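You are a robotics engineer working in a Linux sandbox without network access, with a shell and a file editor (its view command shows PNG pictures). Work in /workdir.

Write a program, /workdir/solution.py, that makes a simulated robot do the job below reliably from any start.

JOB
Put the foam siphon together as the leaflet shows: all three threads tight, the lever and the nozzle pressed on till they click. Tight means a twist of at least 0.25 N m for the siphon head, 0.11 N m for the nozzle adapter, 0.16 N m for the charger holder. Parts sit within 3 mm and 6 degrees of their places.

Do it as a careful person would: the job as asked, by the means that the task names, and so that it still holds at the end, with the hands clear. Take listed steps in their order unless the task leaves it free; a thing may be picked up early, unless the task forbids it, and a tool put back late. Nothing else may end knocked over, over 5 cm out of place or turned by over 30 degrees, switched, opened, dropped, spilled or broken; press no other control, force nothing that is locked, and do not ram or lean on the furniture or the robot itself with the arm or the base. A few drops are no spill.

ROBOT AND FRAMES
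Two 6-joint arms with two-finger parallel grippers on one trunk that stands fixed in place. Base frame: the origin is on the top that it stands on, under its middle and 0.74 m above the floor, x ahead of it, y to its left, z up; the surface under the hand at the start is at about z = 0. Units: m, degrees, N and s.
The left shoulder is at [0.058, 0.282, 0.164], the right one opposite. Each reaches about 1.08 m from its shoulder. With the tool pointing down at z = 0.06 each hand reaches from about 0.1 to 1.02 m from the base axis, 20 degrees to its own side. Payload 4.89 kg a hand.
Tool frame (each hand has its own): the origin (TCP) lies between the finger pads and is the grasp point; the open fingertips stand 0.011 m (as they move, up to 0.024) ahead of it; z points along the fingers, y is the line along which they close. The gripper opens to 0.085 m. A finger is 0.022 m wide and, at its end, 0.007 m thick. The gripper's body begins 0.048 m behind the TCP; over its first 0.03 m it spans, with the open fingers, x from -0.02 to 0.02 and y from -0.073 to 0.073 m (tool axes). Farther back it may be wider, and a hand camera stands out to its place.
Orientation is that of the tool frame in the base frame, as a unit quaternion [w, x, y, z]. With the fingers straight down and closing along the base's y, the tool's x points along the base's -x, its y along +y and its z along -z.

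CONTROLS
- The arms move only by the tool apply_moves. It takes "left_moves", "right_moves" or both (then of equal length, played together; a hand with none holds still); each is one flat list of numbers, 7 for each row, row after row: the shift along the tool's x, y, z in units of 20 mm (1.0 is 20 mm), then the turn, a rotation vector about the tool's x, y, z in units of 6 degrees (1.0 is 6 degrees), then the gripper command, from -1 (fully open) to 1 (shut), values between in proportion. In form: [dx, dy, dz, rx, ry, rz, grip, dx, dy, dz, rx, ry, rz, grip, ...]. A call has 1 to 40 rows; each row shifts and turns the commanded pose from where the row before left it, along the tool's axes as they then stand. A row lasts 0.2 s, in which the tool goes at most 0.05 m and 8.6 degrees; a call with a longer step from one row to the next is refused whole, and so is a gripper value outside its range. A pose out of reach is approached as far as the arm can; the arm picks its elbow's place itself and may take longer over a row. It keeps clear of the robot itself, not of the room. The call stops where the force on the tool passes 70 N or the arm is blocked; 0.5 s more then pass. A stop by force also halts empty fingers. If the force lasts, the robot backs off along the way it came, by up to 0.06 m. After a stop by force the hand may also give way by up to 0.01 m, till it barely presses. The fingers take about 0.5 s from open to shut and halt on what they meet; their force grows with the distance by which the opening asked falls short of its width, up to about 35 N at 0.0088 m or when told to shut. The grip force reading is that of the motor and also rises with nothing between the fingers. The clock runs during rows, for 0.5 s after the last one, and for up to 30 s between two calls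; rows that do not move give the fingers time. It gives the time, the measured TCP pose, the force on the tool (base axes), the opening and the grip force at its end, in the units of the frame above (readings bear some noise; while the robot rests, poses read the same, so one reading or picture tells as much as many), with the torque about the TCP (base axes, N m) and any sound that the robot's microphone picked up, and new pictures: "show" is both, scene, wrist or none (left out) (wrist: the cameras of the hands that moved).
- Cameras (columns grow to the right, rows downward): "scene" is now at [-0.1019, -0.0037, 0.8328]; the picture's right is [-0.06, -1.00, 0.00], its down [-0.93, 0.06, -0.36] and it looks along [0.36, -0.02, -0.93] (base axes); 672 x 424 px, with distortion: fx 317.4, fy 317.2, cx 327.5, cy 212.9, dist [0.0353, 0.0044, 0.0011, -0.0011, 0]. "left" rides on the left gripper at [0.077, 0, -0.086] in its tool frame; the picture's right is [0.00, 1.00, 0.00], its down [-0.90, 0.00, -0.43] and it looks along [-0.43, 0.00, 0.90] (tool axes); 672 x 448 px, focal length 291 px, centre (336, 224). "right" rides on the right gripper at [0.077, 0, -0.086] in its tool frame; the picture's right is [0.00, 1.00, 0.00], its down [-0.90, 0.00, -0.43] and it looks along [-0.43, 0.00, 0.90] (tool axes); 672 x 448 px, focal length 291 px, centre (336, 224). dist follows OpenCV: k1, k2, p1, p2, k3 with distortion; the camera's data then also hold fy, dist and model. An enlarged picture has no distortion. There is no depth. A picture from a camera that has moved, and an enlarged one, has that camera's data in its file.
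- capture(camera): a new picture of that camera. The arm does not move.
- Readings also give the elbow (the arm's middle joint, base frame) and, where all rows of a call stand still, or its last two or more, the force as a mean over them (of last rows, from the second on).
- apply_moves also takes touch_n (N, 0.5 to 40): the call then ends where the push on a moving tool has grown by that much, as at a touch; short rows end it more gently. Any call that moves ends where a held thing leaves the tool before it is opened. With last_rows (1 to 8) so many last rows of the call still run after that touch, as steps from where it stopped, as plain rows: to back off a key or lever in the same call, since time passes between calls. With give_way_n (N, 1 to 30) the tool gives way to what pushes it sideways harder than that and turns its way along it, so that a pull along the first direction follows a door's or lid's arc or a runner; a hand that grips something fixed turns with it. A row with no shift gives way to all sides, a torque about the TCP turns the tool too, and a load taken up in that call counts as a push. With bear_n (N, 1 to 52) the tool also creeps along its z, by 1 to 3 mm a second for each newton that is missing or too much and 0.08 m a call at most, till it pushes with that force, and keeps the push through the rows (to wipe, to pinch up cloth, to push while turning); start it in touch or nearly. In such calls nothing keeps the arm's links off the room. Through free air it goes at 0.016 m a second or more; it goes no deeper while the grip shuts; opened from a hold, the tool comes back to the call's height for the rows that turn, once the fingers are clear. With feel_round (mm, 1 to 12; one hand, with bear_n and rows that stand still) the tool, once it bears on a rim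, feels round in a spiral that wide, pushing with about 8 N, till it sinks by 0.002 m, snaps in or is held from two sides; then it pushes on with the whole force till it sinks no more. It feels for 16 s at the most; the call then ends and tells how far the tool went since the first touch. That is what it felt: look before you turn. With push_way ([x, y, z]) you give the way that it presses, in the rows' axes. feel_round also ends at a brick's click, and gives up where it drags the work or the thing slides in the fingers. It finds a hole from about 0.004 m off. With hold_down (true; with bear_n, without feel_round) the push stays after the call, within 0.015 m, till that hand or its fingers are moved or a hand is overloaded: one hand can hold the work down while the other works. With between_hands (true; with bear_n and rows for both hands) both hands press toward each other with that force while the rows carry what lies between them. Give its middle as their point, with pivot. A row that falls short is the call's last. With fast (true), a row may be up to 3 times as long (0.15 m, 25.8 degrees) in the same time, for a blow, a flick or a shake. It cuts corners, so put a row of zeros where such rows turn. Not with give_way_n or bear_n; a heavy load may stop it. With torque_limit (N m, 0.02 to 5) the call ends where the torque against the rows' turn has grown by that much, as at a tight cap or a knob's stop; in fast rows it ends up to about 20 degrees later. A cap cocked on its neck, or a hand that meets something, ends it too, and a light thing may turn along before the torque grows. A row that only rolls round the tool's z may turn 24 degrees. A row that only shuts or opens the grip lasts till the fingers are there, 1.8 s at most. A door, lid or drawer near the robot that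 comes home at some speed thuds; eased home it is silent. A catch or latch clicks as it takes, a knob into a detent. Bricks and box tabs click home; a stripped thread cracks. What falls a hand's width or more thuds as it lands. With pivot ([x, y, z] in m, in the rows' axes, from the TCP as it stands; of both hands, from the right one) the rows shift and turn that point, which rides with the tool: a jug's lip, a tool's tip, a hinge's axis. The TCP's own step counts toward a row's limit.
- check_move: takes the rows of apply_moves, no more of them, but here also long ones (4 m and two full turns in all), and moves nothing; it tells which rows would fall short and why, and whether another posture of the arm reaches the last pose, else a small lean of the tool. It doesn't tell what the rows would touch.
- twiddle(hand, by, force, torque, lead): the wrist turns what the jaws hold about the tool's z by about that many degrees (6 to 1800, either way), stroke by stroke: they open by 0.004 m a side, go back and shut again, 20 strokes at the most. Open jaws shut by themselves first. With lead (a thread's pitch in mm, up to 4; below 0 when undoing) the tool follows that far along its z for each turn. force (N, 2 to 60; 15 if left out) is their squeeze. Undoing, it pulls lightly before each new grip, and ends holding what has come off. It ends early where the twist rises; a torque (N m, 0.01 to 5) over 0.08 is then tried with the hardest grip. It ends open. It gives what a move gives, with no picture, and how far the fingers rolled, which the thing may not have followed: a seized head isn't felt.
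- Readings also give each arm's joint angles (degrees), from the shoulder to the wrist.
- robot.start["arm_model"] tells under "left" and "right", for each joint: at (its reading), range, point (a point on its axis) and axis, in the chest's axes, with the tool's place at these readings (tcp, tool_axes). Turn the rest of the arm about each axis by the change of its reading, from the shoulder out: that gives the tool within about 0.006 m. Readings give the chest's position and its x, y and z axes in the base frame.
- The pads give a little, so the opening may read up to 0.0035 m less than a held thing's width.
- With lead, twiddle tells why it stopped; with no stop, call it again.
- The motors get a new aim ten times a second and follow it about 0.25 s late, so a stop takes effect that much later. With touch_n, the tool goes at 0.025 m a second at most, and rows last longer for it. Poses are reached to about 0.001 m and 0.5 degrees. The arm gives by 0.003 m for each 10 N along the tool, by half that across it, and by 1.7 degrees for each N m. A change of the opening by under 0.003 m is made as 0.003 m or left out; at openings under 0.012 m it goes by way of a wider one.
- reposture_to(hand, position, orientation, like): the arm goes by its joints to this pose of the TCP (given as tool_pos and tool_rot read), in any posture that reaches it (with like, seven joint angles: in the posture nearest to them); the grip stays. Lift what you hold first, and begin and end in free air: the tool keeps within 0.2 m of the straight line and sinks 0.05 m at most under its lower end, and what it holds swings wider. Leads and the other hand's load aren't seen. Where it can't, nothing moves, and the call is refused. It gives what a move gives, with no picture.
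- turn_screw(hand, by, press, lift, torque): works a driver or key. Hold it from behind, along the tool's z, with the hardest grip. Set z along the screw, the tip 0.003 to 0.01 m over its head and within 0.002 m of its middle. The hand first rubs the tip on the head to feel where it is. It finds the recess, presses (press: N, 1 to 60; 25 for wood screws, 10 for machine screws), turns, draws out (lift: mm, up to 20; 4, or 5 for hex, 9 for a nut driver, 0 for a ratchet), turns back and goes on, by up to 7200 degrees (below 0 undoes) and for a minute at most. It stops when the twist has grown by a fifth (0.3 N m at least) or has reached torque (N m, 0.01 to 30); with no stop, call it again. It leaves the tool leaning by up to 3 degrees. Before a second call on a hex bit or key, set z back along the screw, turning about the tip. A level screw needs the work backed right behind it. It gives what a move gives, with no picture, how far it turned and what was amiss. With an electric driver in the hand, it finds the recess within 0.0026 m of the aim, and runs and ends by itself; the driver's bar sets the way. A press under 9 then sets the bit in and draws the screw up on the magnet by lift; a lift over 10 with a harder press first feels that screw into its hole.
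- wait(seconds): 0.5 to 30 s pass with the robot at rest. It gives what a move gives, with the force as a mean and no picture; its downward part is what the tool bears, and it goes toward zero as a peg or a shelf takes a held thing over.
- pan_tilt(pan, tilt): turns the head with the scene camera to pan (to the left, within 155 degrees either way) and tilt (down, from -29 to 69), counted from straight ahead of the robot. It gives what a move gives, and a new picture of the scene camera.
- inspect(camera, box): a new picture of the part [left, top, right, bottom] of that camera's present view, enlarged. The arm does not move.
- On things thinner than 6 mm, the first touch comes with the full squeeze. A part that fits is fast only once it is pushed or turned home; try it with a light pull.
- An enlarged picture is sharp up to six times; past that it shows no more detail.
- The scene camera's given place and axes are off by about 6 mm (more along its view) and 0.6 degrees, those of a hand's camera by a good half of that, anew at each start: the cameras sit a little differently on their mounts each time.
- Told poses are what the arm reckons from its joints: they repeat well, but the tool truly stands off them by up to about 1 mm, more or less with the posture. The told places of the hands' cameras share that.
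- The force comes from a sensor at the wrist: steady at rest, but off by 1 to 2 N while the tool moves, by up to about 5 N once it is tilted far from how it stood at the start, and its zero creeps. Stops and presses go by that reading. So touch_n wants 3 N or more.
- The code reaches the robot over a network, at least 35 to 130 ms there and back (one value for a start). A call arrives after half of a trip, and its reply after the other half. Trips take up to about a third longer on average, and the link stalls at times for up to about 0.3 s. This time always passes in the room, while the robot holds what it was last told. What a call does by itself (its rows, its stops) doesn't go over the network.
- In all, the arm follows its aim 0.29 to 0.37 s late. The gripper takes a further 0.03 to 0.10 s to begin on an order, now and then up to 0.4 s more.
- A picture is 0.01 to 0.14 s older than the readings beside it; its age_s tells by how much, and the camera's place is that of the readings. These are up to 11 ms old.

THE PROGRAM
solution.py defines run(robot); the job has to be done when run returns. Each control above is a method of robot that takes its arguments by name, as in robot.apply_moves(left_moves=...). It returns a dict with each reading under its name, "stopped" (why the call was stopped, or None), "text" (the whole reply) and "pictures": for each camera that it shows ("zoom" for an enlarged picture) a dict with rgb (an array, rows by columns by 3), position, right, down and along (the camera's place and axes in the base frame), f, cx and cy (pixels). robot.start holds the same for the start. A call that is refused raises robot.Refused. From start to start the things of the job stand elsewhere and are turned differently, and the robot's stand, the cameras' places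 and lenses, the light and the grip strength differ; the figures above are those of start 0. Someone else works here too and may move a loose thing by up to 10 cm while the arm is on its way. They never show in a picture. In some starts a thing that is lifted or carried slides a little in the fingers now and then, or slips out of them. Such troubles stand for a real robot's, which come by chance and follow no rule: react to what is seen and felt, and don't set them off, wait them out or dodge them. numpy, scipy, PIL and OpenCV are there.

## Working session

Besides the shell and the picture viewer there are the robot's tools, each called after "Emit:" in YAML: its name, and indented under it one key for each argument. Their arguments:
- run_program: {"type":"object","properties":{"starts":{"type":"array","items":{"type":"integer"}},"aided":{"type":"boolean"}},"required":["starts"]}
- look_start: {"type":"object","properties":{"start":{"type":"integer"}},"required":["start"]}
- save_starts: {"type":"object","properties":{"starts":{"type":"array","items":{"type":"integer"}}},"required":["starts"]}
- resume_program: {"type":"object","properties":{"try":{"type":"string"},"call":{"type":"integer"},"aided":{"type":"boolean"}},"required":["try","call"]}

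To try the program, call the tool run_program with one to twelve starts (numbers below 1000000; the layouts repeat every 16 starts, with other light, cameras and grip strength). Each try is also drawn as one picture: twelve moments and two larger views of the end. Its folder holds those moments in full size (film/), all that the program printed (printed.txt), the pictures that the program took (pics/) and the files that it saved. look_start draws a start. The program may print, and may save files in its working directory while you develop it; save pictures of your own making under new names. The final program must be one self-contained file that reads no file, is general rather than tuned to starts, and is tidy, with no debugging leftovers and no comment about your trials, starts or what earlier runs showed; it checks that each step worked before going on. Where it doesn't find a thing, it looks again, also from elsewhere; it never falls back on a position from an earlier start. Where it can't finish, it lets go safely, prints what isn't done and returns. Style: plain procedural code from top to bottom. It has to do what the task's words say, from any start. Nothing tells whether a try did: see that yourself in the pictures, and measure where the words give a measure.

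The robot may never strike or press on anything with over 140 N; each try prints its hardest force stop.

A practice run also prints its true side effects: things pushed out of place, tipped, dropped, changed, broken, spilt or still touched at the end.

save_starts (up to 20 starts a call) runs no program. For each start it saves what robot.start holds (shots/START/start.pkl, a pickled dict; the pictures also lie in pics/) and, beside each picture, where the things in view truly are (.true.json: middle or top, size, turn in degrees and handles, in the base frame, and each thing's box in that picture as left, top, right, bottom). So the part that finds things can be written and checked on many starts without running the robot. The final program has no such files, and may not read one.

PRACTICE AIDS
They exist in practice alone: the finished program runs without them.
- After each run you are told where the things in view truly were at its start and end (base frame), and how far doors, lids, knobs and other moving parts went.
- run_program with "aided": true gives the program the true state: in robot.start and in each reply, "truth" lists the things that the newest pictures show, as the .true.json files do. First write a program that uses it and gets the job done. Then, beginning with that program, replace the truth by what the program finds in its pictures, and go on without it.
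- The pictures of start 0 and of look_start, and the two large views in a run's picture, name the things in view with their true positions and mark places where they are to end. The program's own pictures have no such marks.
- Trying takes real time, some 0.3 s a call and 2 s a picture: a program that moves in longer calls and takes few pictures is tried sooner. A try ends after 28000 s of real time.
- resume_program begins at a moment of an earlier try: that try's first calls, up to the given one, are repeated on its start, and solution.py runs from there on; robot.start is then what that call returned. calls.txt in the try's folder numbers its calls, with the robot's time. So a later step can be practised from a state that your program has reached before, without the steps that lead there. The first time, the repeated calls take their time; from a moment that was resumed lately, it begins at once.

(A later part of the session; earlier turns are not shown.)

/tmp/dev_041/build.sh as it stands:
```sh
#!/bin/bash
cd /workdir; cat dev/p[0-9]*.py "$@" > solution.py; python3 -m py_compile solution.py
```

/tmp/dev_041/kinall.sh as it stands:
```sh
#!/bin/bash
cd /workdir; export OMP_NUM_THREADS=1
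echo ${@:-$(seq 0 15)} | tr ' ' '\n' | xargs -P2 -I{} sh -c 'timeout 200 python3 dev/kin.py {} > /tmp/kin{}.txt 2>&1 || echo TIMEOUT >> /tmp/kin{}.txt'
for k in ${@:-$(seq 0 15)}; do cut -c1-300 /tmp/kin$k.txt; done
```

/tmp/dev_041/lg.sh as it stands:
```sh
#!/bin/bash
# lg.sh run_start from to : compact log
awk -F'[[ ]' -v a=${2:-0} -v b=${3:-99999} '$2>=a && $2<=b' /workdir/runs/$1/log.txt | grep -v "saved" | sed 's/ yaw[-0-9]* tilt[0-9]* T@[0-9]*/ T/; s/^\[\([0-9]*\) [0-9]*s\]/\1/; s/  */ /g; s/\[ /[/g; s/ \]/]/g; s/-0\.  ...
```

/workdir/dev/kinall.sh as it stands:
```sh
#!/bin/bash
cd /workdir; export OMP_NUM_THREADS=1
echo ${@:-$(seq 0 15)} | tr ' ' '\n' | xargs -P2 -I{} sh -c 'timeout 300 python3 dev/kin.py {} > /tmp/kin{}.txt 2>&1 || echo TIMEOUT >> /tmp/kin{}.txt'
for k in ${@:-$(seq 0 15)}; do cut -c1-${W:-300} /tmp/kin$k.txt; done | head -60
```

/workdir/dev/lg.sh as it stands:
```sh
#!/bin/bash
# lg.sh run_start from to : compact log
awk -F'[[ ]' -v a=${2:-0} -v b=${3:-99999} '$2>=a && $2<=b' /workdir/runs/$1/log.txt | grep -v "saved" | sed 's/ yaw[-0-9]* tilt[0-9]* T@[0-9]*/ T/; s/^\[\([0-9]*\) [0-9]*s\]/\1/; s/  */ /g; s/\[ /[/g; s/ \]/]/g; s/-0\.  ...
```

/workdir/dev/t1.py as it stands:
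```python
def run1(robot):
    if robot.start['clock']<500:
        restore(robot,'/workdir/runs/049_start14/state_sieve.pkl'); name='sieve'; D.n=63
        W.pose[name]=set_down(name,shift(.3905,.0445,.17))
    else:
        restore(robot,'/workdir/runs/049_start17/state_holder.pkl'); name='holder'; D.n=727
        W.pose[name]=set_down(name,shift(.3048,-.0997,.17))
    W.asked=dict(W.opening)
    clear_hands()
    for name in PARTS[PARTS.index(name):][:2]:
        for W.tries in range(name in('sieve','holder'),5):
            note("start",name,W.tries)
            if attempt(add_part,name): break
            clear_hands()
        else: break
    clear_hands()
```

```bash
cd /workdir; cat dev/p8_build.py; cat dev/dbg.py
```

```text
# ---------------------------------------------------------------- building

def seat(base, x, y, mouth, rest, home, pitch=0.0, torque=0.0):
    """Where a part goes on its base (mm): its foot passes the mouth, comes to rest, and is screwed or pressed home."""
    return SimpleNamespace(base=base, axis=shift(x / 1000, y / 1000, 0), mouth=mouth / 1000, rest=rest / 1000,
                           home=home / 1000, pitch=pitch / 1000, torque=torque)


SEATS = {"sieve": seat("bottle", 0, 0, 146, 122, 122),
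         "gasket": seat("sieve", 0, 0, 36, 26.5, 26.5),
         "head": seat("bottle", 0, 0, 158, 140, 134.3, 2, 0.25),
         "valve": seat("head", -15.3, 0, 48, 34, 34),
         "adapter": seat("head", -15.3, 0, 58, 41.5, 37, 1.5, 0.11),
         "lever": seat("head", -3, -20.5, 42, 35.2, 34),
         "charger": seat("head", 15, 0, 56, 34, 34),
         "holder": seat("head", 15, 0, 100, 52, 46, 1.5, 0.16),
         "nozzle": seat("adapter", 0, 0, 36, 31, 26)}
STROKE_ROOM = 0.007
ANY_SPIN = range(0, 360, 6)


def on_axis(name, height, spin=0):
    """The pose of a part at some height on the axis of its seat. Only the lever's spin counts from its base."""
    place = SEATS[name]
    foot = W.pose[place.base] @ place.axis @ shift(0, 0, height)
    return (foot if name == "lever" else shift(*foot[:3, 3])) @ turn("z", spin)


def height_of(name):
    return W.pose[name][2, 3] - on_axis(name, 0)[2, 3]


def seat_at(name, height):
    """Note that a part is on the axis of its seat, at this height."""
    W.pose[name] = on_axis(name, height, 0 if name == "lever" else heading(W.pose[name][:3, 0]))


def move_siphon(change):
    for name in W.built:
        W.pose[name] = change @ W.pose[name]


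def siphon_top():
    balls = balls_of(W.built)
    return balls[balls[:, 2] > 0.135]


def siphon_views(hand):
    """Enlarged views of the siphon's top from where a hand is and, if there is room, from farther round."""
    start, axis = W.tool[hand], shift(*W.pose["bottle"][:3, 3])
    balls, load, views = obstacles(hand), load_of(hand), []
    for spin in (75, -75, 50, -50, 30, -30):
        pose = axis @ turn("z", spin) @ inverse(axis) @ start
        way = tool_line(hand, start, pose)
        if way and all(clearance(hand, q, W.opening[hand], balls, load) > 0.01 for q in way):
            straight(hand, pose)
            views.append(zoom(hand, siphon_top(), 0.012))
            straight(hand, start)
            break
    return views + [zoom(hand, siphon_top(), 0.012)]


def siphon_seen(views, spins=(0, 6, -6), covers=()):
    """Measure where the siphon's top is and how its head is turned. Tells whether it is there."""
    headed = "head" in W.built
    top = shift(*W.pose["bottle"][:2, 3], 0.17 if headed else 0.15)
    siphon = joined({name: inverse(top) @ W.pose[name] for name in W.built}, covers)
    blockers = balls_of(set(W.pose) - set(W.built))
    guess, _ = max((search(siphon, top @ turn("z", spin), views, grid(0.001, 0.008, 0.008), 0.001, blockers)
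                    for spin in (spins if headed else [0])), key=lambda result: result[1])
    spread = (0.003, 0.003, 0.001 if len(views) > 1 else 0.00002, 0.5, 0.5, 3 if headed else 0.01)
    pose, agreement = fit(siphon, guess, views, spread, FINE, blockers)
    if agreement > 0.3:
        move_siphon(on_table(pose) @ inverse(on_table(top)))
    note("siphon", len(views), round(agreement, 2), mm(inverse(top) @ pose), views=views)  #D
    return agreement > 0.3


def find_siphon():
    for hand, pose in hunt("bottle"):
        if pose[2, 2] > 0.95:
            move_siphon(shift(*(pose[:2, 3] - W.pose["bottle"][:2, 3]), 0))
            if view_from(hand, siphon_top(), (0, 15)) and siphon_seen(siphon_views(hand), ANY_SPIN):
                return
    raise Trouble("the bottle is nowhere to be seen standing")


def ways_to_hold(hand):
    """Poses in which a hand can hold the bottle from the side with its camera underneath, each with its room."""
    balls = obstacles(hand, (), PARKED)
    poses = [shift(*W.pose["bottle"][:2, 3], height) @ turn("z", yaw) @ turn("y", -tilt) @ DOWN @ shift(0, 0, -0.01)
             for tilt, height in ((72, 0.08), (70, 0.095), (62, 0.06), (58, 0.085)) for yaw in range(0, 360, 12)]
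    gaps = [min(room(hand, pose @ way, FULL_OPENING, balls) for way in (np.eye(4), BACK)) for pose in poses]
    return [(poses[i], gaps[i]) for i in np.argsort(gaps)[::-1] if gaps[i] > 0.005]


def straight_grasp(name):
    return grasps(PINCHES[name][0], 0)[0]


def room_to_work(hand, name, other_q=None):
    """What a hand must not meet while it works on a part; it may come close to the rest of the siphon."""
    return np.vstack([obstacles(hand, W.built, other_q), balls_of(set(W.built) - {name}) - (0, 0, 0, 0.002)])


def free_stroke(hand, name, balls):
    """The first and last spin of the longest clockwise stroke that has room, up to half a turn."""
    opening, grasp, best, run = PINCHES[name][0].width + STROKE_ROOM, straight_grasp(name), [0], []
    for spin in range(360, -361, -10):
        q = joints_for(hand, on_axis(name, SEATS[name].home, spin) @ grasp)
        if q is None or abs(q[5]) > 160 or clearance(hand, q, opening, balls) < 0.001:
            run = []
        else:
            run = (run + [spin])[-19:]
        best = run if len(run) > len(best) else best
    return best[0], best[-1]


def hover_height(name):
    """A height on its axis at which a part passes over all of the siphon."""
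    over = balls_of(["bottle", *W.built])[:, 2].max() + 0.03 - on_axis(name, 0)[2, 3]
    return max(SEATS[name].mouth + 0.05, over)


def work_plans(hand, name, steady):
    """The ways to work on a part's seat with one hand, while the other holds the bottle if that is called for."""
    other, place = OTHER[hand], SEATS[name]
    grasp = inverse(W.grip[hand]) if W.held[hand] else straight_grasp(name)
    opening = PINCHES[name][0].width + STROKE_ROOM
    holds = ways_to_hold(other) if steady or place.rest > place.home else []
    for hold, ease in holds + [(None, -0.02)] * (not place.torque):
        balls = room_to_work(hand, name, PARKED if hold is None else joints_for(other, hold))
        stroke = np.subtract(*free_stroke(hand, name, balls)) if place.torque else 180
        other_arm = arm_balls(other, PARKED if hold is None else joints_for(other, hold), 0.058)
        for spin in [] if stroke < 25 else [0] if name == "lever" else range(0, 360, 10 if name == "nozzle" else 20):
            down = on_axis(name, place.mouth + 0.005 if name == "gasket" else place.home, spin) @ grasp
            hover = on_axis(name, hover_height(name), spin) @ grasp @ shift(-0.04, 0, 0)
            q, q_hover = joints_for(hand, down), joints_for(hand, hover)
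            if q is not None and q_hover is not None and np.abs(q - q_hover).max() < 40:
                gaps = clearance(hand, q, opening, balls), clearance(hand, q_hover, opening, balls, load_of(hand))
                if gaps[0] > 0.001 and gaps[1] > 0.005:
                    apart = gap_to_rods(*arm_rods(hand, q_hover)[:2], other_arm)[:8].min()
                    merit = 0.6 * stroke + 20000 * min(gaps[0], 0.004) + 2000 * min(gaps[1], 0.02)
                    merit += 4000 * min(ease, 0.02) + 1500 * min(apart, 0.12) - 0.2 * abs(q[5])
                    yield SimpleNamespace(merit=merit, hand=hand, spin=spin, hover=hover, hold=hold)


def hold_bottle(hand, pose):
    reach_in(hand, pose, 0.05)
    W.holder = hand
    set_fingers(hand, 0)
    if abs(W.opening[hand] - 0.057) > 0.004:
        raise Trouble(f"the fingers closed to {W.opening[hand]:.3f} m on the bottle")


def release_bottle():
    if W.holder:
        let_go(W.holder, FULL_OPENING)
        W.holder = None


def look_at_siphon(hand, hover):
    """Measure the siphon from over it. Tells whether it still stands about where it did."""
    stand = W.pose["bottle"][:3, 3].copy()
    if not reached(hand, hover):
        park(OTHER[hand])
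        travel(hand, hover)
    if not siphon_seen([zoom(hand, siphon_top(), 0.012)]) and not siphon_seen(siphon_views(hand), ANY_SPIN):
        find_siphon()
    return np.linalg.norm(W.pose["bottle"][:3, 3] - stand) < 0.006


def take_places(name, plan):
    """Bring one hand over a part's seat and, if the plan has it so, the other one to the bottle."""
    hand, other, stand = plan.hand, OTHER[plan.hand], W.pose["bottle"][:3, 3].copy()
    note("plan", name, hand, plan.spin, plan.hold is not None)  #D
    if plan.hold is None:
        park(other)
    if not look_at_siphon(hand, plan.hover):
        raise Trouble("the siphon has been moved")
    if plan.hold is not None:
        hold = shift(*(W.pose["bottle"][:3, 3] - stand)) @ plan.hold
        set_fingers(other, FULL_OPENING)
        if not reached(other, hold @ BACK):
            park(hand)
            travel(other, hold @ BACK)
        hold_bottle(other, hold)
    travel(hand, plan.hover)
    if not siphon_seen(siphon_views(hand)):
        raise Trouble("the siphon can't be made out")


def get_ready(name, steady):
    """Find and take up places for work on a part's seat, with the hand that has the part if one does. Gives the plan."""
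    hands = [hand for hand in HANDS if W.held[hand]] or HANDS
    for tries in range(6):
        plans = sorted((plan for hand in hands for plan in work_plans(hand, name, steady)), key=lambda plan: -plan.merit)
        if not plans:
            break
        plan = plans[W.dice.integers(1 + min(tries + W.tries, 3) * len(plans) // 4)]
        if attempt(take_places, name, plan):
            return plan
        release_bottle()
        if name not in W.built and not W.held[plan.hand]:
            raise Trouble(f"the {name} has to be fetched again")
    raise Trouble(f"no room to work on the {name}")


def put_in(name, plan):
    """Lower the held part into its seat and let it go. The gasket is let go just over its collar."""
    hand, place = plan.hand, SEATS[name]
    check_load(hand)

    def tool_at(height):
        return on_axis(name, height, plan.spin) @ inverse(W.grip[hand])

    lowest = place.rest - 0.003
    if name == "gasket":
        lowest = place.mouth + 0.001 - min(0, apply(inverse(W.grip[hand]), (0, 0, fingertip(W.opening[hand])))[2])
    straight(hand, tool_at(hover_height(name)))
    straight(hand, tool_at(place.mouth + 0.025))
    straight(hand, tool_at(max(place.mouth + 0.003, lowest)), touch_n=4)
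    W.heard = ""
    straight(hand, tool_at(lowest), 0.002, touch_n=4)
    note("in", name, mm(inverse(on_axis(name, 0, plan.spin)) @ W.pose[name]))  #D
    if height_of(name) > max(place.rest, lowest) + 0.003 and W.holder:
        play(hand, [], 4, bear_n=10, feel_round=3, push_way=(W.tool[hand][:3, :3].T @ -UP).tolist())
        note("felt", name, mm(inverse(on_axis(name, 0, plan.spin)) @ W.pose[name]), extra())  #D
    if height_of(name) > max(place.rest, lowest) + 0.003:
        straight(hand, tool_at(hover_height(name)))
        raise Trouble(f"the {name} caught on a rim")
    let_go(hand, STROKE_ROOM)
    W.built.append(name)
    seat_at(name, place.rest)


def square_up(hand):
    """From several sides, centre the gasket by closing the fingers on the bottle's neck, and nudge it down its collar."""
    set_fingers(hand, 0.068)
    done = []
    for pose in by_effort(hand, [on_axis("sieve", 0.141 + fingertip(0.045), spin) @ DOWN for spin in range(0, 360, 30)]):
        if (all(abs(pose[:3, 1] @ other[:3, 1]) < 0.6 for other in done)
                and room(hand, pose, 0.068, obstacles(hand)) > 0.001 and reached(hand, pose @ BACK)):
            reach_in(hand, pose)
            set_fingers(hand, 0.0447)
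            note("squared", W.opening[hand], W.reply[hand + "_gripper_force"])  #D
            let_go(hand, 0.023)
            done.append(pose)
    for pose in done[:-3:-1]:
        set_fingers(hand, 0.035)
        travel(hand, pose @ BACK)
        straight(hand, raised(pose, 0.028))
        straight(hand, raised(pose, 0.012), 0.002, touch_n=5)
        note("nudged", mm(inverse(pose) @ W.tool[hand]), W.reply[hand + "_contact_force"])  #D
        straight(hand, pose @ BACK)


def sits_in_place(name, views):
    """Whether the views show a part where it is thought to sit on the siphon."""
    covers = [other for other in W.built if other != name]
    part = joined({other: inverse(W.pose[name]) @ W.pose[other] for other in W.built}, covers)
    blockers = balls_of(set(W.pose) - set(W.built))
    guesses = W.pose[name], search(part, W.pose[name], views, grid(0.0005, 0, 0, 0.008), 0.001, blockers)[0]
    fits = [fit(part, guess, views, (0.0007, 0.0007, 0.002, 2, 2, 1), FINE[1:], blockers) for guess in guesses]
    pose, agreement = fits[int(fits[1][1] > fits[0][1] + 0.08)]
    distance, degrees = miss(W.pose[name], pose)
    note("seat", name, np.round([a for _, a in fits], 2), mm(inverse(W.pose[name]) @ pose), views=views)  #D
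    return agreement > 0.25 and distance < 0.003 and degrees < 6


def seen_seated(hand, name):
    """Look at a part that has been put in, in doubt also from other sides. Tells whether it sits in its place."""
    spins, covers = (ANY_SPIN, []) if name == "head" else ((0, 6, -6), [name])
    views = siphon_views(hand)
    while not (siphon_seen(views[-2:], spins, covers) and sits_in_place(name, views[-2:])):
        if len(views) > 3 or not view_from(hand, siphon_top(), (15, 30), views):
            return False
        views.append(zoom(hand, siphon_top(), 0.012))
    return True


def roll(hand, degrees, rate, drop=0.0, regrip=True, rest=0, **options):
    """Set the fingers as asked and roll the tool, clockwise as seen from above. Gives how far it got."""
    before, count = W.q[hand][5], int(np.ceil(abs(degrees) / rate))
    step = np.array([0, 0, drop, 0, 0, np.radians(degrees)]) / count
    send(hand, [0 * step] * regrip + [step] * count + [0 * step] * rest, **options)
    return abs(W.q[hand][5] - before)


def new_stroke(hand, name, first):
    """Roll the open fingers back to where the strokes begin; they shut as the next one does."""
    W.asked[hand] = PINCHES[name][0].width + STROKE_ROOM
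    if abs(W.q[hand][5] - first) > 2:
        roll(hand, -abs(W.q[hand][5] - first), 24, rest=1)
    W.asked[hand] = 0


def run_down(hand, name, first, length):
    """Turn a part down its thread, quickly till near the end, and up to where the twist rises."""
    place, jams = SEATS[name], 0
    left = 360 * (height_of(name) - place.home) / place.pitch
    while left > -720:
        new_stroke(hand, name, first)
        degrees, rate, limit = (min(length, left - 60), 24, 0.16) if left > 90 else (length, 8, 0.1)
        left -= roll(hand, degrees, rate, place.pitch * degrees / 360 * (left > -100), torque_limit=limit)
        note("stroke", round(left), W.reply[hand + "_moment"], W.reply[hand + "_contact_force"], W.opening[hand], extra()[:60], quiet=not W.reply["stopped"])  #D
        seat_at(name, place.home + place.pitch * max(left, 0) / 360)
        jams += bool(W.reply["stopped"])
        if abs(W.opening[hand] - PINCHES[name][0].width) > 0.004:
            break
        if W.reply["stopped"] and (left < 200 or jams > 4):
            return
    raise Trouble(f"the {name} doesn't take the thread")


def tighten(hand, name, first, length):
    """Turn a part on by small steps, till the twist is well over what the job asks."""
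    torque, strongest = SEATS[name].torque, 0.0
    curve = []  #D
    for _ in range(2 + 100 // length):
        new_stroke(hand, name, first)
        idle = W.reply[hand + "_moment"][2]
        set_fingers(hand, 0)
        while strongest < 2.2 * torque and abs(W.q[hand][5] - first) < min(length - 4, 70):
            roll(hand, 2.5, 2.5, regrip=False, rest=2)
            strongest = max(strongest, W.reply[hand + "_moment"][2] - idle)
            curve.append(round(W.reply[hand + "_moment"][2] - idle, 2))  #D
        if strongest > 1.6 * torque:
            break
    note("tight", name, *curve)  #D
    if strongest < 1.25 * torque:
        raise Trouble(f"the {name} isn't tight")


def screw(hand, name):
    """Screw a part home, stroke by stroke."""
    begins, ends = free_stroke(hand, name, room_to_work(hand, name))
    if begins - ends < 20:
        raise Trouble(f"no room to turn the {name}")
    start = on_axis(name, height_of(name), begins) @ straight_grasp(name)
    set_fingers(hand, PINCHES[name][0].width + STROKE_ROOM)
    travel(hand, start @ BACK)
    reach_in(hand, start)
    first = W.q[hand][5]
    try:
        run_down(hand, name, first, begins - ends)
        tighten(hand, name, first, begins - ends)
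    finally:
        let_go(hand, STROKE_ROOM)


def press(hand, name, spin):
    """Press a part home with the shut fingertips, as hard as it takes to click."""
    top = height_of(name) + SHAPES[name].solids[0].box[1, 2]
    above = on_axis(name, top + 0.004 + fingertip(0), spin) @ shift(0, 0.6 * straight_grasp(name)[1, 3], 0)
    above[:3, :3] = above[:3, :3] @ straight_grasp(name)[:3, :3]
    set_fingers(hand, 0)
    travel(hand, above @ shift(0, 0, -0.04))
    reach_in(hand, above, 0.02)
    for force, step in ((18, 0.001), (30, 0.001), (40, 0.001), (40, 0.0025)):
        straight(hand, above @ shift(0, 0, 0.024), step, touch_n=force)
        note("press", force, mm(inverse(above) @ W.tool[hand])[2], W.heard)  #D
        if "snap" in W.heard:
            break
    straight(hand, above @ BACK)
    if "snap" not in W.heard:
        raise Trouble(f"the {name} didn't click")


def hands_for_head(spot):
    """How many of the hands could screw the head onto a bottle at this spot."""
    stand, W.pose["bottle"] = W.pose["bottle"], shift(*spot[:2], 0)
    count = sum(any(work_plans(hand, "head", True)) for hand in HANDS)
    W.pose["bottle"] = stand
    return count


def stand_bottle():
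    """See that the bottle stands in front of the robot, where both arms have room to work on it."""
    if "bottle" not in W.pose or W.tries:
        locate("bottle", HANDS)
    place = middle_of("bottle")
    if place[0] < 0.17 or W.pose["bottle"][2, 2] < 0.99 or not hands_for_head(place):
        parts = balls_of(PARTS[1:]) + (0, 0, 0, 0.04)
        spots = sorted(free_spots("bottle", (0.3, 0), 0.04, parts)[:12], key=hands_for_head, reverse=True)
        note("spots", np.round(spots[:3], 2)[:, :2].tolist())  #D
        lay_down(pick_up("bottle", HANDS)[0], spots)
        locate("bottle", HANDS)
    if W.pose["bottle"][2, 2] < 0.99:
        raise Trouble("the bottle has fallen over")
    W.pose["bottle"] = shift(*W.pose["bottle"][:2, 3], 0)
    W.built.append("bottle")


def add_part(name):
    """Do one step of the leaflet, or what is left of it. After a failure, the other hand steadies the bottle."""
    place, steady = SEATS[name], W.tries > 0 and name != "gasket"
    if name not in W.built:
        fetch(name, [hand for hand in HANDS if any(work_plans(hand, name, steady))] or HANDS)
    plan = get_ready(name, steady)
    if name not in W.built:
        put_in(name, plan)
        if name == "gasket":
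            truth_here(plan.hand, "gasket", "sieve")  #D
            square_up(plan.hand)
        if not seen_seated(plan.hand, name):
            W.built.remove(name)
            raise Trouble(f"the {name} doesn't sit in its seat")
    if place.rest > place.home:
        if place.torque:
            screw(plan.hand, name)
        elif "snap" not in W.heard:
            press(plan.hand, name, plan.spin)
        seat_at(name, place.home)
        if not seen_seated(plan.hand, name):
            raise Trouble(f"the {name} isn't home")
    release_bottle()


def clear_hands():
    """Let go of all that is held, safely, and take both arms out of the way."""
    attempt(release_bottle)
    for hand in HANDS:
        if W.held[hand]:
            attempt(park, OTHER[hand])
            attempt(lay_down, hand)
    for hand in HANDS:
        attempt(park, hand)


def build():
    """Go through the leaflet's steps, each with several tries. Gives those that are not done."""
    for name in PARTS:
        for W.tries in range(10):
            note("start", name, W.tries, save=not W.tries)  #D
            if attempt(stand_bottle) if name == "bottle" else attempt(add_part, name):
                break
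            clear_hands()
        else:
            return PARTS[PARTS.index(name):]
    return ()


def run(robot):
    begin(robot)
    undone = build() if any(attempt(survey) for _ in range(3)) else PARTS
    clear_hands()
    note("end", undone)  #D
    if undone:
        print("Not done:", ", ".join(undone))


# ---- development harness
import pickle, time, os, traceback
cv2.setNumThreads(1)
np.set_printoptions(precision=4, suppress=True, linewidth=200)
NAMES={'bottle':'siphon bottle','sieve':'infusion sieve','gasket':'head gasket','head':'siphon head','valve':'piston valve','adapter':'nozzle adapter','charger':'gas charger','holder':'charger holder','nozzle':'foam nozzle','lever':'siphon lever','black rack':'sieve rack','white rack':'charger rack','blue rack':'valve rack','leaflet':'siphon leaflet'}
D=SimpleNamespace(n=0,truth={},views=[],t0=time.time(),last=None,log=None,part='',hist=[])
class Proxy:
    def __init__(s,r): s.r=r; s.start=r.start; s.Refused=r.Refused
    def __getattr__(s,k):
        f=getattr(s.r,k)
        def g(**a):
            D.n+=1; r=f(**a)
            for t in r.get('truth',[]) or []:
                old=D.truth.get(t['name']); D.truth[t['name']]=dict(t,call=D.n)
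                n=[x for x in NAMES if NAMES[x]==t['name']]
                if old and n and n[0]!=D.part and np.linalg.norm(np.subtract(old['centre'],t['centre']))>.006: log('MOVED',n[0],old['centre'],old['call'],t['centre'],t['tilt'])
            if 'heard' in r: log('HEARD',r['heard'])
            if r.get('stopped') and 'as was asked' not in r['stopped'] and 'amount asked' not in r['stopped']: log('STOP',r['stopped'][:150])
            return r
        return g
def log(*a):
    if D.log is None: D.log=open('log.txt','a',buffering=1)
    print(f"[{D.n} {getattr(W,'reply',{}).get('clock',0):.0f}s]",*a,file=D.log)
def mm(p): return (untwist(p)*[1e3,1e3,1e3,57.3,57.3,57.3]).round(1)
def tr(n):
    t=D.truth.get(NAMES[n])
    return f"{n}:-" if t is None else f"T@{t['call']}{(np.array(t['centre'])*1000).round().astype(int)} yaw{t['yaw']:.0f} tilt{t['tilt']}"
def me(n): return f"{(middle_of(n)*1000).round(1)} yaw{heading(W.pose[n][:3,0]):.0f} tilt{angle(W.pose[n][:3,2],UP):.0f}"
def extra(r=None):
    r=r or W.reply
    return ' | '.join(l for l in r['text'].split('\n') if not l.startswith(('left_','right_','chest','head pan','clock','left joints','right joints')))[:300]
def note(*a,views=None,quiet=False,save=False):
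    if quiet: return
    if a[0] in('start','close'): D.part=a[1]
    n=a[1] if len(a)>1 and isinstance(a[1],str) and a[1] in NAMES else ('head' if 'head' in W.built else 'bottle') if a[0]=='siphon' else None
    log(*a,*([me(n),tr(n)] if n in W.pose and views else []))
    if views: D.views.append((D.n,a[:2],dict(W.pose),list(W.built),dict(W.mount),[SimpleNamespace(**{**vars(v),'edges':{},'rgb':cv2.imencode('.jpg',v.rgb,[1,95])[1]}) for v in views]))
    if save: keep(a[1])
def keep(tag):
    take_in(W.robot.wait(seconds=0.5))
    pickle.dump((D.n,D.truth,{k:v for k,v in vars(W).items() if k not in('robot','reply')}),open(f'state_{tag}.pkl','wb')); log('saved',tag,'real',round(time.time()-D.t0))
def restore(robot,path):
    W.heard,W.holder,W.tries="",None,0
    D.n,D.truth,w=pickle.load(open(path,'rb')); vars(W).update(w); W.robot=Proxy(robot); take_in(robot.start)
_zoom,_attempt,_run=zoom,attempt,run
def zoom(*a):
    D.last=_zoom(*a); return D.last
def attempt(step,*a):
    try: step(*a)
    except (Trouble,W.robot.Refused) as e:
        log('TROUBLE',step.__name__,e); return False
    return True
def truth_here(h,*names):
    zoom(h,moved(W.tool[h],np.array([[0,0,.02,.04]])),.01); log(*[tr(n) for n in names])
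def run(robot):
    try: run1(robot) if 'run1' in globals() else _run(Proxy(robot))
    except BaseException: log(traceback.format_exc()); raise
    finally:
        pickle.dump(D.views,open('views.pkl','wb')); print('calls',D.n,'real',round(time.time()-D.t0))
```

```bash
cd /workdir; cat > dev/final.sh <<'EOF'
#!/bin/bash
# final build: no debug lines, no harness
cd /workdir; python3 - <<'PY'
import glob,re
s=''.join(open(f).read() for f in sorted(glob.glob('dev/p[0-9]*.py')))
s=''.join(l for l in s.splitlines(True) if not l.rstrip().endswith('#D'))
s=re.sub(r'\n+(# -{20,} [^\n]*)\n+',r'\n\n\n\1\n\n',s).rstrip()+'\n'
open('solution.py','w').write(s)
PY
python3 -m py_compile solution.py; python3 -m pyflakes solution.py 2>/dev/null; wc solution.py; awk 'length>130{n++} END{print n+0" lines over 130"}' solution.py
EOF
chmod +x dev/final.sh; dev/final.sh; awk 'length>125{print FNR": "length}' solution.py | wc -l; awk 'length>120' solution.py | wc -l; python3 -c "import pyflakes" ; python3 -c "import pycodestyle"; dev/build.sh dev/dbg.py dev/t1.py; (W=300 dev/kinall.sh > /tmp/kinall.out 2>&1 &)
```

```text
 1998 12585 97006 solution.py
6 lines over 130
15
38Traceback (most recent call last):
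  File "<string>", line 1, in <module>
    import pyflakes
ModuleNotFoundError: No module named 'pyflakes'
Traceback (most recent call last):
  File "<string>", line 1, in <module>
    import pycodestyle
ModuleNotFoundError: No module named 'pycodestyle'
```

Emit:
resume_program:
  try: "049_start17"
  call: 727
  aided: true

```text
start 17: the program ran to its end; ended at 2347 s after 274 calls; force stops 0; side effects: none; picture: runs/053_start17/film.png
truly, at the start (base frame, m): siphon bottle middle [0.324, 0.107, 0.073], turned -35.0 degrees; infusion sieve middle [0.413, 0.099, 0.018], turned -95.0 degrees; head gasket middle [0.248, 0.212, 0.023], turned 98.0 degrees; piston valve middle [0.126, 0.272, 0.012], turned -165.0 degrees; gas charger middle [0.401, 0.204, 0.033], turned 72.0 degrees; nozzle adapter middle [0.055, 0.072, 0.011], turned -172.0 degrees; siphon lever middle [0.196, -0.121, 0.006], turned 122.0 degrees; charger holder middle [0.131, 0.087, 0.015], turned -27.0 degrees; foam nozzle middle [0.401, -0.177, 0.008], turned 123.0 degrees; siphon leaflet middle [0.588, 0.215, 0.133], turned -100.0 degrees; charger rack middle [0.302, -0.065, 0.019], turned -79.0 degrees
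truly, at the end (base frame, m): siphon bottle middle [0.325, 0.106, 0.073], turned -33.0 degrees; siphon head middle [0.325, 0.106, 0.162], turned -86.0 degrees; nozzle adapter middle [0.324, 0.121, 0.189], turned 38.0 degrees; siphon lever middle [0.287, 0.106, 0.169], turned -86.0 degrees; charger holder middle [0.326, 0.091, 0.21], turned -70.0 degrees; foam nozzle middle [0.324, 0.121, 0.218], turned -175.0 degrees
calls 1001 real 923
```

```bash
cd /workdir; W=170 dev/lg.sh 053_start17 700 1100 | head -60; cat /tmp/kinall.out; awk 'length>120{print FILENAME":"FNR": "length}' dev/p*.py | wc -l
```

```text
728 MOVED holder [0.131, 0.087, 0.015] 698 [0.625, -0.235, 0.015] 90
728 MOVED nozzle [0.401, -0.177, 0.008] 698 [0.374, -0.272, 0.008] 90
730 start holder 1
736 close holder 0.0 [304.8 -99.7 38] T[625 -235 15] yaw-158 tilt90
744 close holder 0.02 [304.8 -99.7 38] T[625 -235 15] yaw-158 tilt90
763 close holder 0.67 [626.1 -235.2 15.6] T[625 -235 15] yaw-158 tilt90
771 drag holder right 52 0.043 0.03 [-0.0693 0.04 0]
783 close holder 0.68 [555 -198.5 15.6] T[555 -199 15] yaw28 tilt90
783 way right -1 31 30
789 hover holder 0.54 [0.7 -0.2 -0.1 0 0 -0.1] [555 -198.5 15.6] T[555 -199 15] yaw28 tilt90
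794 load holder 0.65 0.67 [-0.4 -0.1 -0.1 -0.1 -0.4 0.1] [545.4 -169.5 67.1] T[545 -169 67] yaw28 tilt90
797 laid holder [0.46 -0.12 0]
807 close holder 0.74 [455.4 -122.6 16.5] T[455 -123 15] yaw30 tilt90
807 way left 1 5 30
810 hover holder 0.7 [-0.1 0.4 -0.1 0 0 -0.2] [455.4 -122.6 16.5] T[455 -123 15] yaw30 tilt90
815 load holder 0.51 0.54 [0 -0.1 0.4 0 -0.3 -0.6] [451.1 -124 76.5] T[451 -124 75] yaw30 tilt90
819 load holder 0.55 0.57 [-0.1 0 0.3 0 -0.2 0.1] [295.8 -114.3 159.5] T[296 -115 159] yaw-78 tilt50
821 meet holder 0.82 [-0.4 -0.6 -0.1 0.3 0.4 0] [295.8 -114.4 159.4] T[296 -115 159] yaw-78 tilt50
827 load holder 0.57 0.58 [0.3 0.3 0.1 0.3 -0.7 0] [295.3 -115.8 158.9] T[296 -115 159] yaw-77 tilt50
827 plan holder right 40 True
829 siphon 1 0.59 [-0.1 -0.6 0 -0.1 0 0.3] [324.6 106.7 162.3] T[324 107 162] yaw-85 tilt0
839 siphon 2 0.53 [0.9 -1.3 -0.2 0 0.1 0.1] [325.5 105.4 162.3] T[325 106 162] yaw-85 tilt0
840 load holder 0.53 0.53 [0.2 0 0 0 -0.3 0] [356.1 118.6 313.1] T[357 119 312] yaw-70 tilt0
844 in holder [0.3 -0.3 56.4 -0.4 -0.1 0.2]
845 felt holder [-0.2 0.4 52.6 -0.6 0.4 1] the right tool went since the first touch: [-0.0009, 0.0006, -0.0036]
851 siphon 2 0.55 [0 0.5 -0.6 -0.1 -0.1 0.1] [325.5 105.9 162.3] T[325 106 162] yaw-85 tilt0
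851 seat holder [0.45 0.45] [-0.3 -0.3 -0.1 -0.5 0.3 0] [327 91 216.3] T[326 91 216] yaw-66 tilt0
872 stroke 14 [-0.06, -0.04, -0.13] [-0.2, 0.2, -2.0] 0.03 stopped in row 9 (right hand): the torque grew by the amount
883 tight holder 0.14 0.09 0.18 0.08 0.26 0.1 0.26 0.15 0.4
889 siphon 2 0.53 [-0.1 0.3 -0.4 0 0 -1.5] [325.5 106.2 162.3] T[325 106 162] yaw-86 tilt0
889 seat holder [0.57 0.57] [0.1 -0.4 -0.2 -0.5 -0.2 0] [326.5 91.2 210.3] T[326 91 210] yaw-70 tilt0
891 start nozzle 0
898 close nozzle 0.0 [402.2 -177.2 8] T[374 -272 8] yaw-122 tilt90
906 close nozzle 0.0 [402.2 -177.2 8] T[374 -272 8] yaw-122 tilt90
924 close nozzle 0.78 [373.9 -271.5 8.5] T[374 -272 8] yaw-122 tilt90
924 way left -1 20 42
927 hover nozzle 0.8 [0.3 0.3 -0.1 0 0 -0.5] [373.9 -271.5 8.5] T[374 -272 8] yaw-122 tilt90
932 load nozzle 0.87 0.89 [5.9 -0.6 0.9 -0.1 -19 0.3] [386 -253.5 64.8] T[385 -254 64] yaw-122 tilt90
935 laid nozzle [0.32 -0.22 0]
942 close nozzle 0.84 [321.5 -219.2 8] T[321 -219 8] yaw-149 tilt90
942 way left 1 0 16
945 hover nozzle 0.82 [0 -0.1 0 0 0 0] [321.5 -219.2 8] T[321 -219 8] yaw-149 tilt90
950 load nozzle 0.65 0.85 [0.4 -0.1 -0.3 0 -1.5 1.3] [321.7 -218.8 67.8] T[321 -218 69] yaw-149 tilt91
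954 load nozzle 0.81 0.81 [0 -0.2 -0.1 0 0.2 0.1] [312.3 -96.1 170.3] T[312 -96 172] yaw-106 tilt39
956 meet nozzle 0.96 [0.4 0.4 0.4 -0.8 -0.2 0] [312.4 -96.2 170.5] T[312 -96 172] yaw-106 tilt39
962 load nozzle 0.7 0.7 [-0.3 0.1 -0.1 0.1 -0.4 0] [312.8 -96 171.3] T[312 -96 171] yaw-105 tilt39
962 plan nozzle right 260 True
965 siphon 1 0.52 [-0.2 0.1 0 0.1 -0.2 0.3] [325.3 106.3 162.3] T[325 106 162] yaw-86 tilt0
975 siphon 2 0.51 [0.6 -0.5 -0.4 -0.2 -0.2 0.2] [325.9 105.9 162.3] T[325 106 162] yaw-86 tilt0
976 load nozzle 0.38 0.74 [-0.3 0 2.8 -0.2 0.4 0] [331.6 160.7 286.2] T[331 160 284] yaw-174 tilt1
980 in nozzle [0.3 -0.3 30.5 -0.3 0 -0.1]
986 siphon 2 0.52 [0.1 -0.3 -0.3 0 -0.1 0.3] [325.9 105.6 162.3] T[325 106 162] yaw-86 tilt0
986 seat nozzle [0.73 0.73] [0 0 0.5 -0.1 0.8 0] [324.7 120.8 223.3] T[324 121 223] yaw-175 tilt1
991 HEARD snap
991 press 18 10.5 snap
996 siphon 2 0.49 [0.2 0.7 -0.6 -0.1 0.1 -0.9] [326.1 106.3 162.3] T[325 106 162] yaw-86 tilt0
996 seat nozzle [0.67 0.67] [0.2 -0.1 -0.3 0 -0.1 0] [325.1 121.6 218.3] T[324 121 218] yaw-175 tilt0
layout 0 [0.2948 0.043 ]
  nozzle 5s sim104: way right -1 15 42; laid nozzle [ 0.18 -0.1   0.  ]; way right 1 0 16; plan left 210 True
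layout 1 [0.3243 0.1074]
  adapter 5s sim164: way right -1 30 21; laid adapter [0.18 0.04 0.  ]; way right 1 0 21; plan left 140 True
layout 2 [0.3076 0.015 ]
  adapter 6s sim165: way left -1 30 36; laid adapter [ 0.38 -0.22  0.  ]; way left 1 0 21; plan right 40 True
layout 3 [0.1246 0.1003]
  bottle 22s sim47: spots [[0.18, -0.04], [0.18, -0.02], [0.18, 0.0]]; way right -1 0 45; laid bottle [ 0.18 -0.04  0.  ]
  valve 6s sim77: way right -1 45 12; laid valve [0.3  0.18 0.  ]; way right 0 0 12; plan right 300 False
layout 4 [0.2978 0.0496]
  holder 6s sim177: way left -1 0 60; laid holder [ 0.38 -0.28  0.  ]; way left 1 0 30; plan right 40 True
layout 5 [ 0.3838 -0.0796]
layout 6 [0.2236 0.0365]
layout 7 [0.2717 0.0553]
layout 8 [ 0.3066 -0.0488]
  adapter 6s sim203: way left -1 18 21; laid adapter [0.18 0.1  0.  ]; way right 1 0 21; plan left 180 True
layout 9 [0.1317 0.098 ]
  bottle 14s sim44: spots [[0.4, 0.16], [0.4, 0.18], [0.4, 0.2]]; way right -1 0 45; laid bottle [0.4  0.16 0.  ]
layout 10 [0.0256 0.1708]
  bottle 25s sim46: spots [[0.36, -0.16], [0.3, -0.16], [0.32, -0.16]]; way left -1 0 45; laid bottle [ 0.36 -0.16  0.  ]
layout 11 [ 0.1381 -0.1412]
  bottle 16s sim44: spots [[0.26, 0.0], [0.26, 0.02], [0.24, 0.04]]; way left -1 0 45; laid bottle [0.26 0.   0.  ]
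  adapter 7s sim193: way right -1 15 21; laid adapter [ 0.38 -0.28  0.  ]; way left 1 0 21; plan right 220 True
  lever 3s sim159: way right -1 0 16; laid lever [ 0.36 -0.28  0.  ]; way left 1 0 4; plan right 0 True
layout 12 [0.0593 0.1247]
  bottle 23s sim42: spots [[0.34, 0.08], [0.3, -0.16], [0.28, -0.16]]; way left -1 0 45; laid bottle [0.34 0.08 0.  ]
  lever 3s sim138: way left -1 61 16; laid lever [0.42 0.32 0.  ]; way right 1 0 4; plan left 0 True
layout 13 [0.1153 0.0833]
  bottle 23s sim45: spots [[0.4, 0.02], [0.4, 0.0], [0.4, 0.04]]; way right -1 0 45; laid bottle [0.4  0.02 0.  ]
layout 14 [0.3908 0.0449]
layout 15 [0.3918 0.0745]
  lever 3s sim116: way right -1 0 16; laid lever [0.22 0.04 0.  ]; way right 1 0 4; plan left 0 True
40
```

```bash
cd /workdir
awk 'length>120 && $0 !~ /#D$/ {print FILENAME":"FNR": "$0}' dev/p*.py; cat dev/ed.py
```

```text
dev/p1_shapes.py:84:                   cup(11.8, 10.3, 34, 56, 15, 0), cup(7, 4.8, 34, 48, -15.3, 0), block((-6, -23.5, 34), (0, -17.5, 42))),
dev/p1_shapes.py:95:     "white rack": shape(block((-85, -80, 0), (85, 80, 8)), cup(13, 9.5, 8, 36, 52, 44), block((-57, -57, 8), (-43, -43, 24))),
dev/p3_move.py:29:     """Move a tool by these steps (shift and rotation vector), one row each, with its fingers as they are asked to be."""
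dev/p3_move.py:89:     """The least gap between the arm, with the load in its hand, and the balls or the table. Below zero if it meets itself."""
dev/p4_camera.py:61:             rings.append(np.c_[r * np.cos(phi), r * np.sin(phi), 0 * phi + z, -np.sin(phi), np.cos(phi), 0 * phi, weight])
dev/p4_camera.py:86: SIGHT_STEPS = np.r_[np.arange(0.0005, 0.03, 0.001), np.arange(0.03, 0.09, 0.002), np.arange(0.09, 0.17, 0.003)][:, None, None]
dev/p4_camera.py:196:         local = apply(inverse(camera) @ pose, points).astype(np.float32) + (shifts @ camera[:3, :3]).astype(np.float32)[:, None]
dev/p4_camera.py:209:         edges, total = edges + found.reshape(len(shifts), -1) @ doubled.ravel().astype(np.float32), total + weights.sum()
dev/p5_look.py:23:     guesses = [search(PADS, shift(0, 0, z), views, grid(0.001, 0.013, 0.013, 0.001), 0.001)[0] for z in np.arange(-0.015, 0.016, 0.003)]
dev/p5_look.py:24:     fits = [fit(PADS, guess, views, (0.005, 0.005, 0.005, 1, 1, 1), (0.001, 0.0005, 0.00025, 0.00015), None, 0.0005) for guess in guesses]
dev/p5_look.py:32: TINTS = {"red": (0.70, 0.15, 0.22, 0.08, 1.4), "blue": (0.14, 0.32, 0.07, 0.7, 1.4), "navy": (0.13, 0.28, 0.08, 0.25, 0.7),
dev/p5_look.py:33:          "green": (0.21, 0.53, 0.12, 0.25, 1.5), "gold": (0.50, 0.39, 0.11, 0.15, 1.8), "black": (0.31, 0.32, 0.09, 0, 0.3),
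dev/p5_look.py:80:         view.edges[tint, racks] = cv2.morphologyEx(found, cv2.MORPH_CLOSE, kernel, iterations=2) if tint == "shiny" else found
dev/p5_look.py:95:         free = sample(free_map(view, blockers[blockers[:, 2] > 0.008] + (0, 0, 0, 0.003)), pixels) * in_frame(view, pixels)
dev/p5_look.py:161:                 and not behind_boxes(hand_boxes(view.opening)[:-1], apply(to_tool, point[None]), apply(to_tool, eye))[0])
dev/p5_look.py:162:     return sorted(filter(shows, views), key=lambda view: np.linalg.norm(camera_of(view)[:3, 3] - point) / view.f)[:count]
dev/p5_look.py:182:         pose, _ = search(shape, pose, views, grid(0.002, 0.004, 0.004, 0.008 if name in PARTS else 0), 0.002, blockers, shape.tint)
dev/p6_find.py:92:     for distance, *demands in ((0.175, 0.02, 45), (0.175, 0.25, 27), (0.23, 0.25, 27), (0.175, 0.5, 18), (0.29, 0.25, 27),
dev/p6_find.py:95:         fitting = (pose for pose in by_effort(hand, [frame @ shift(*-aim) for frame in frames]) if is_fit(pose, *demands))
dev/p6_find.py:152:     for places, hand in itertools.product((LOOKOUTS, MORE_LOOKOUTS), sorted(HANDS, key=lambda hand: SIDE[hand] * last_seen)):
dev/p7_grasp.py:35:               flat_pinch(SHAPES["lever"].solids[1].pose @ shift(0, -0.034, 0) @ turn("y", 90) @ turn("z", 90), 4.2, 6.5),
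dev/p7_grasp.py:88:     tips = np.array(list(itertools.product((-0.011, 0, 0.011), [*across, *-across], fingertip(width) - np.array([0, 0.01]))))
dev/p7_grasp.py:89:     return max(support_height(wide) - tip[2] for tip, wide in zip(apply(tool, tips), apply(tool, tips * (1 + margin / 0.011, 1, 1))))
dev/p7_grasp.py:98:     """Hand, level, pinch and grasp for each way to pick a part up as it lies and get it to one of the takers, the best first."""
dev/p7_grasp.py:113:             for hand in hands if place.past + lift * tool[2, 2] > min(0.002, place.past - 0.0016) and lift < 0.012 else ():
dev/p7_grasp.py:117:                     cost = lean + 3000 * lift + 4000 * max(lack_of_height(tool, place.width, 0.004), 0) - 8000 * min(gap, 0.004)
dev/p7_grasp.py:142:     guesses = sorted((search(load, frame @ turn("y", swing), [view], slides, 0.001, NOTHING) for swing in range(-40, 41, 8)),
dev/p7_grasp.py:229:         x, y, yaw, lean, tip = W.dice.uniform(-1, 1, 5) * (0.11, 0.22, 50, 35, 15) + (0.33, 0, 90 + 90 * SIDE[giver], 0, 0)
dev/p7_grasp.py:259:         pose, agreement = fit(SHAPES[name], W.pose[name], views, (0.003, 0.003, 0.003, 4, 4, 4), (0.003, 0.002, 0.0012), NOTHING)
dev/p7_grasp.py:294:         poses = [set_down(name, shift(*spot) @ turn("z", yaw) @ rest @ shift(*-SHAPES[name].middle)) for yaw in range(0, 360, 30)]
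dev/p7_grasp.py:295:         for tool in by_effort(hand, [raised(above_support(pose @ grasp, W.opening[hand], 0.0005), drop) for pose in poses]):
dev/p7_grasp.py:350:     return [way for way in ways[np.argsort(costs)] if all(gap(share * way) > least for share in np.linspace(0.1, 1, 10))]
dev/p7_grasp.py:359:         tool = shift(*W.dice.choice(own)[:3]) @ turn("z", yaw) @ turn("y", lean) @ turn("x", roll) @ DOWN @ shift(aside, 0, -0.015)
dev/p7_grasp.py:379:                                                 for share, back in ((0.3, np.eye(4)), (0.6, np.eye(4)), (1, np.eye(4)), (1, BACK))))
dev/p8_build.py:196:     """Find and take up places for work on a part's seat, with the hand that has the part if one does. Gives the plan."""
dev/p8_build.py:199:         plans = sorted((plan for hand in hands for plan in work_plans(hand, name, steady)), key=lambda plan: -plan.merit)
dev/p8_build.py:240:     """From several sides, centre the gasket by closing the fingers on the bottle's neck, and nudge it down its collar."""
dev/p8_build.py:243:     for pose in by_effort(hand, [on_axis("sieve", 0.141 + fingertip(0.045), spin) @ DOWN for spin in range(0, 360, 30)]):
import os; os.chdir('/workdir')
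def edit(P):
    global s,path
    path='dev/'+[f for f in sorted(os.listdir('dev')) if f.startswith(P)][0]; s=open(path).read()
def sub(old,new):
    global s
    assert s.count(old)==1,(s.count(old),old); s=s.replace(old,new); open(path,'w').write(s)
def cut(a,b,new):
    global s
    assert s.count(a)==1,(s.count(a),a)
    i=s.index(a); j=s.index(b,i+1) if b else len(s); s=s[:i]+new+s[j:]; open(path,'w').write(s)
```

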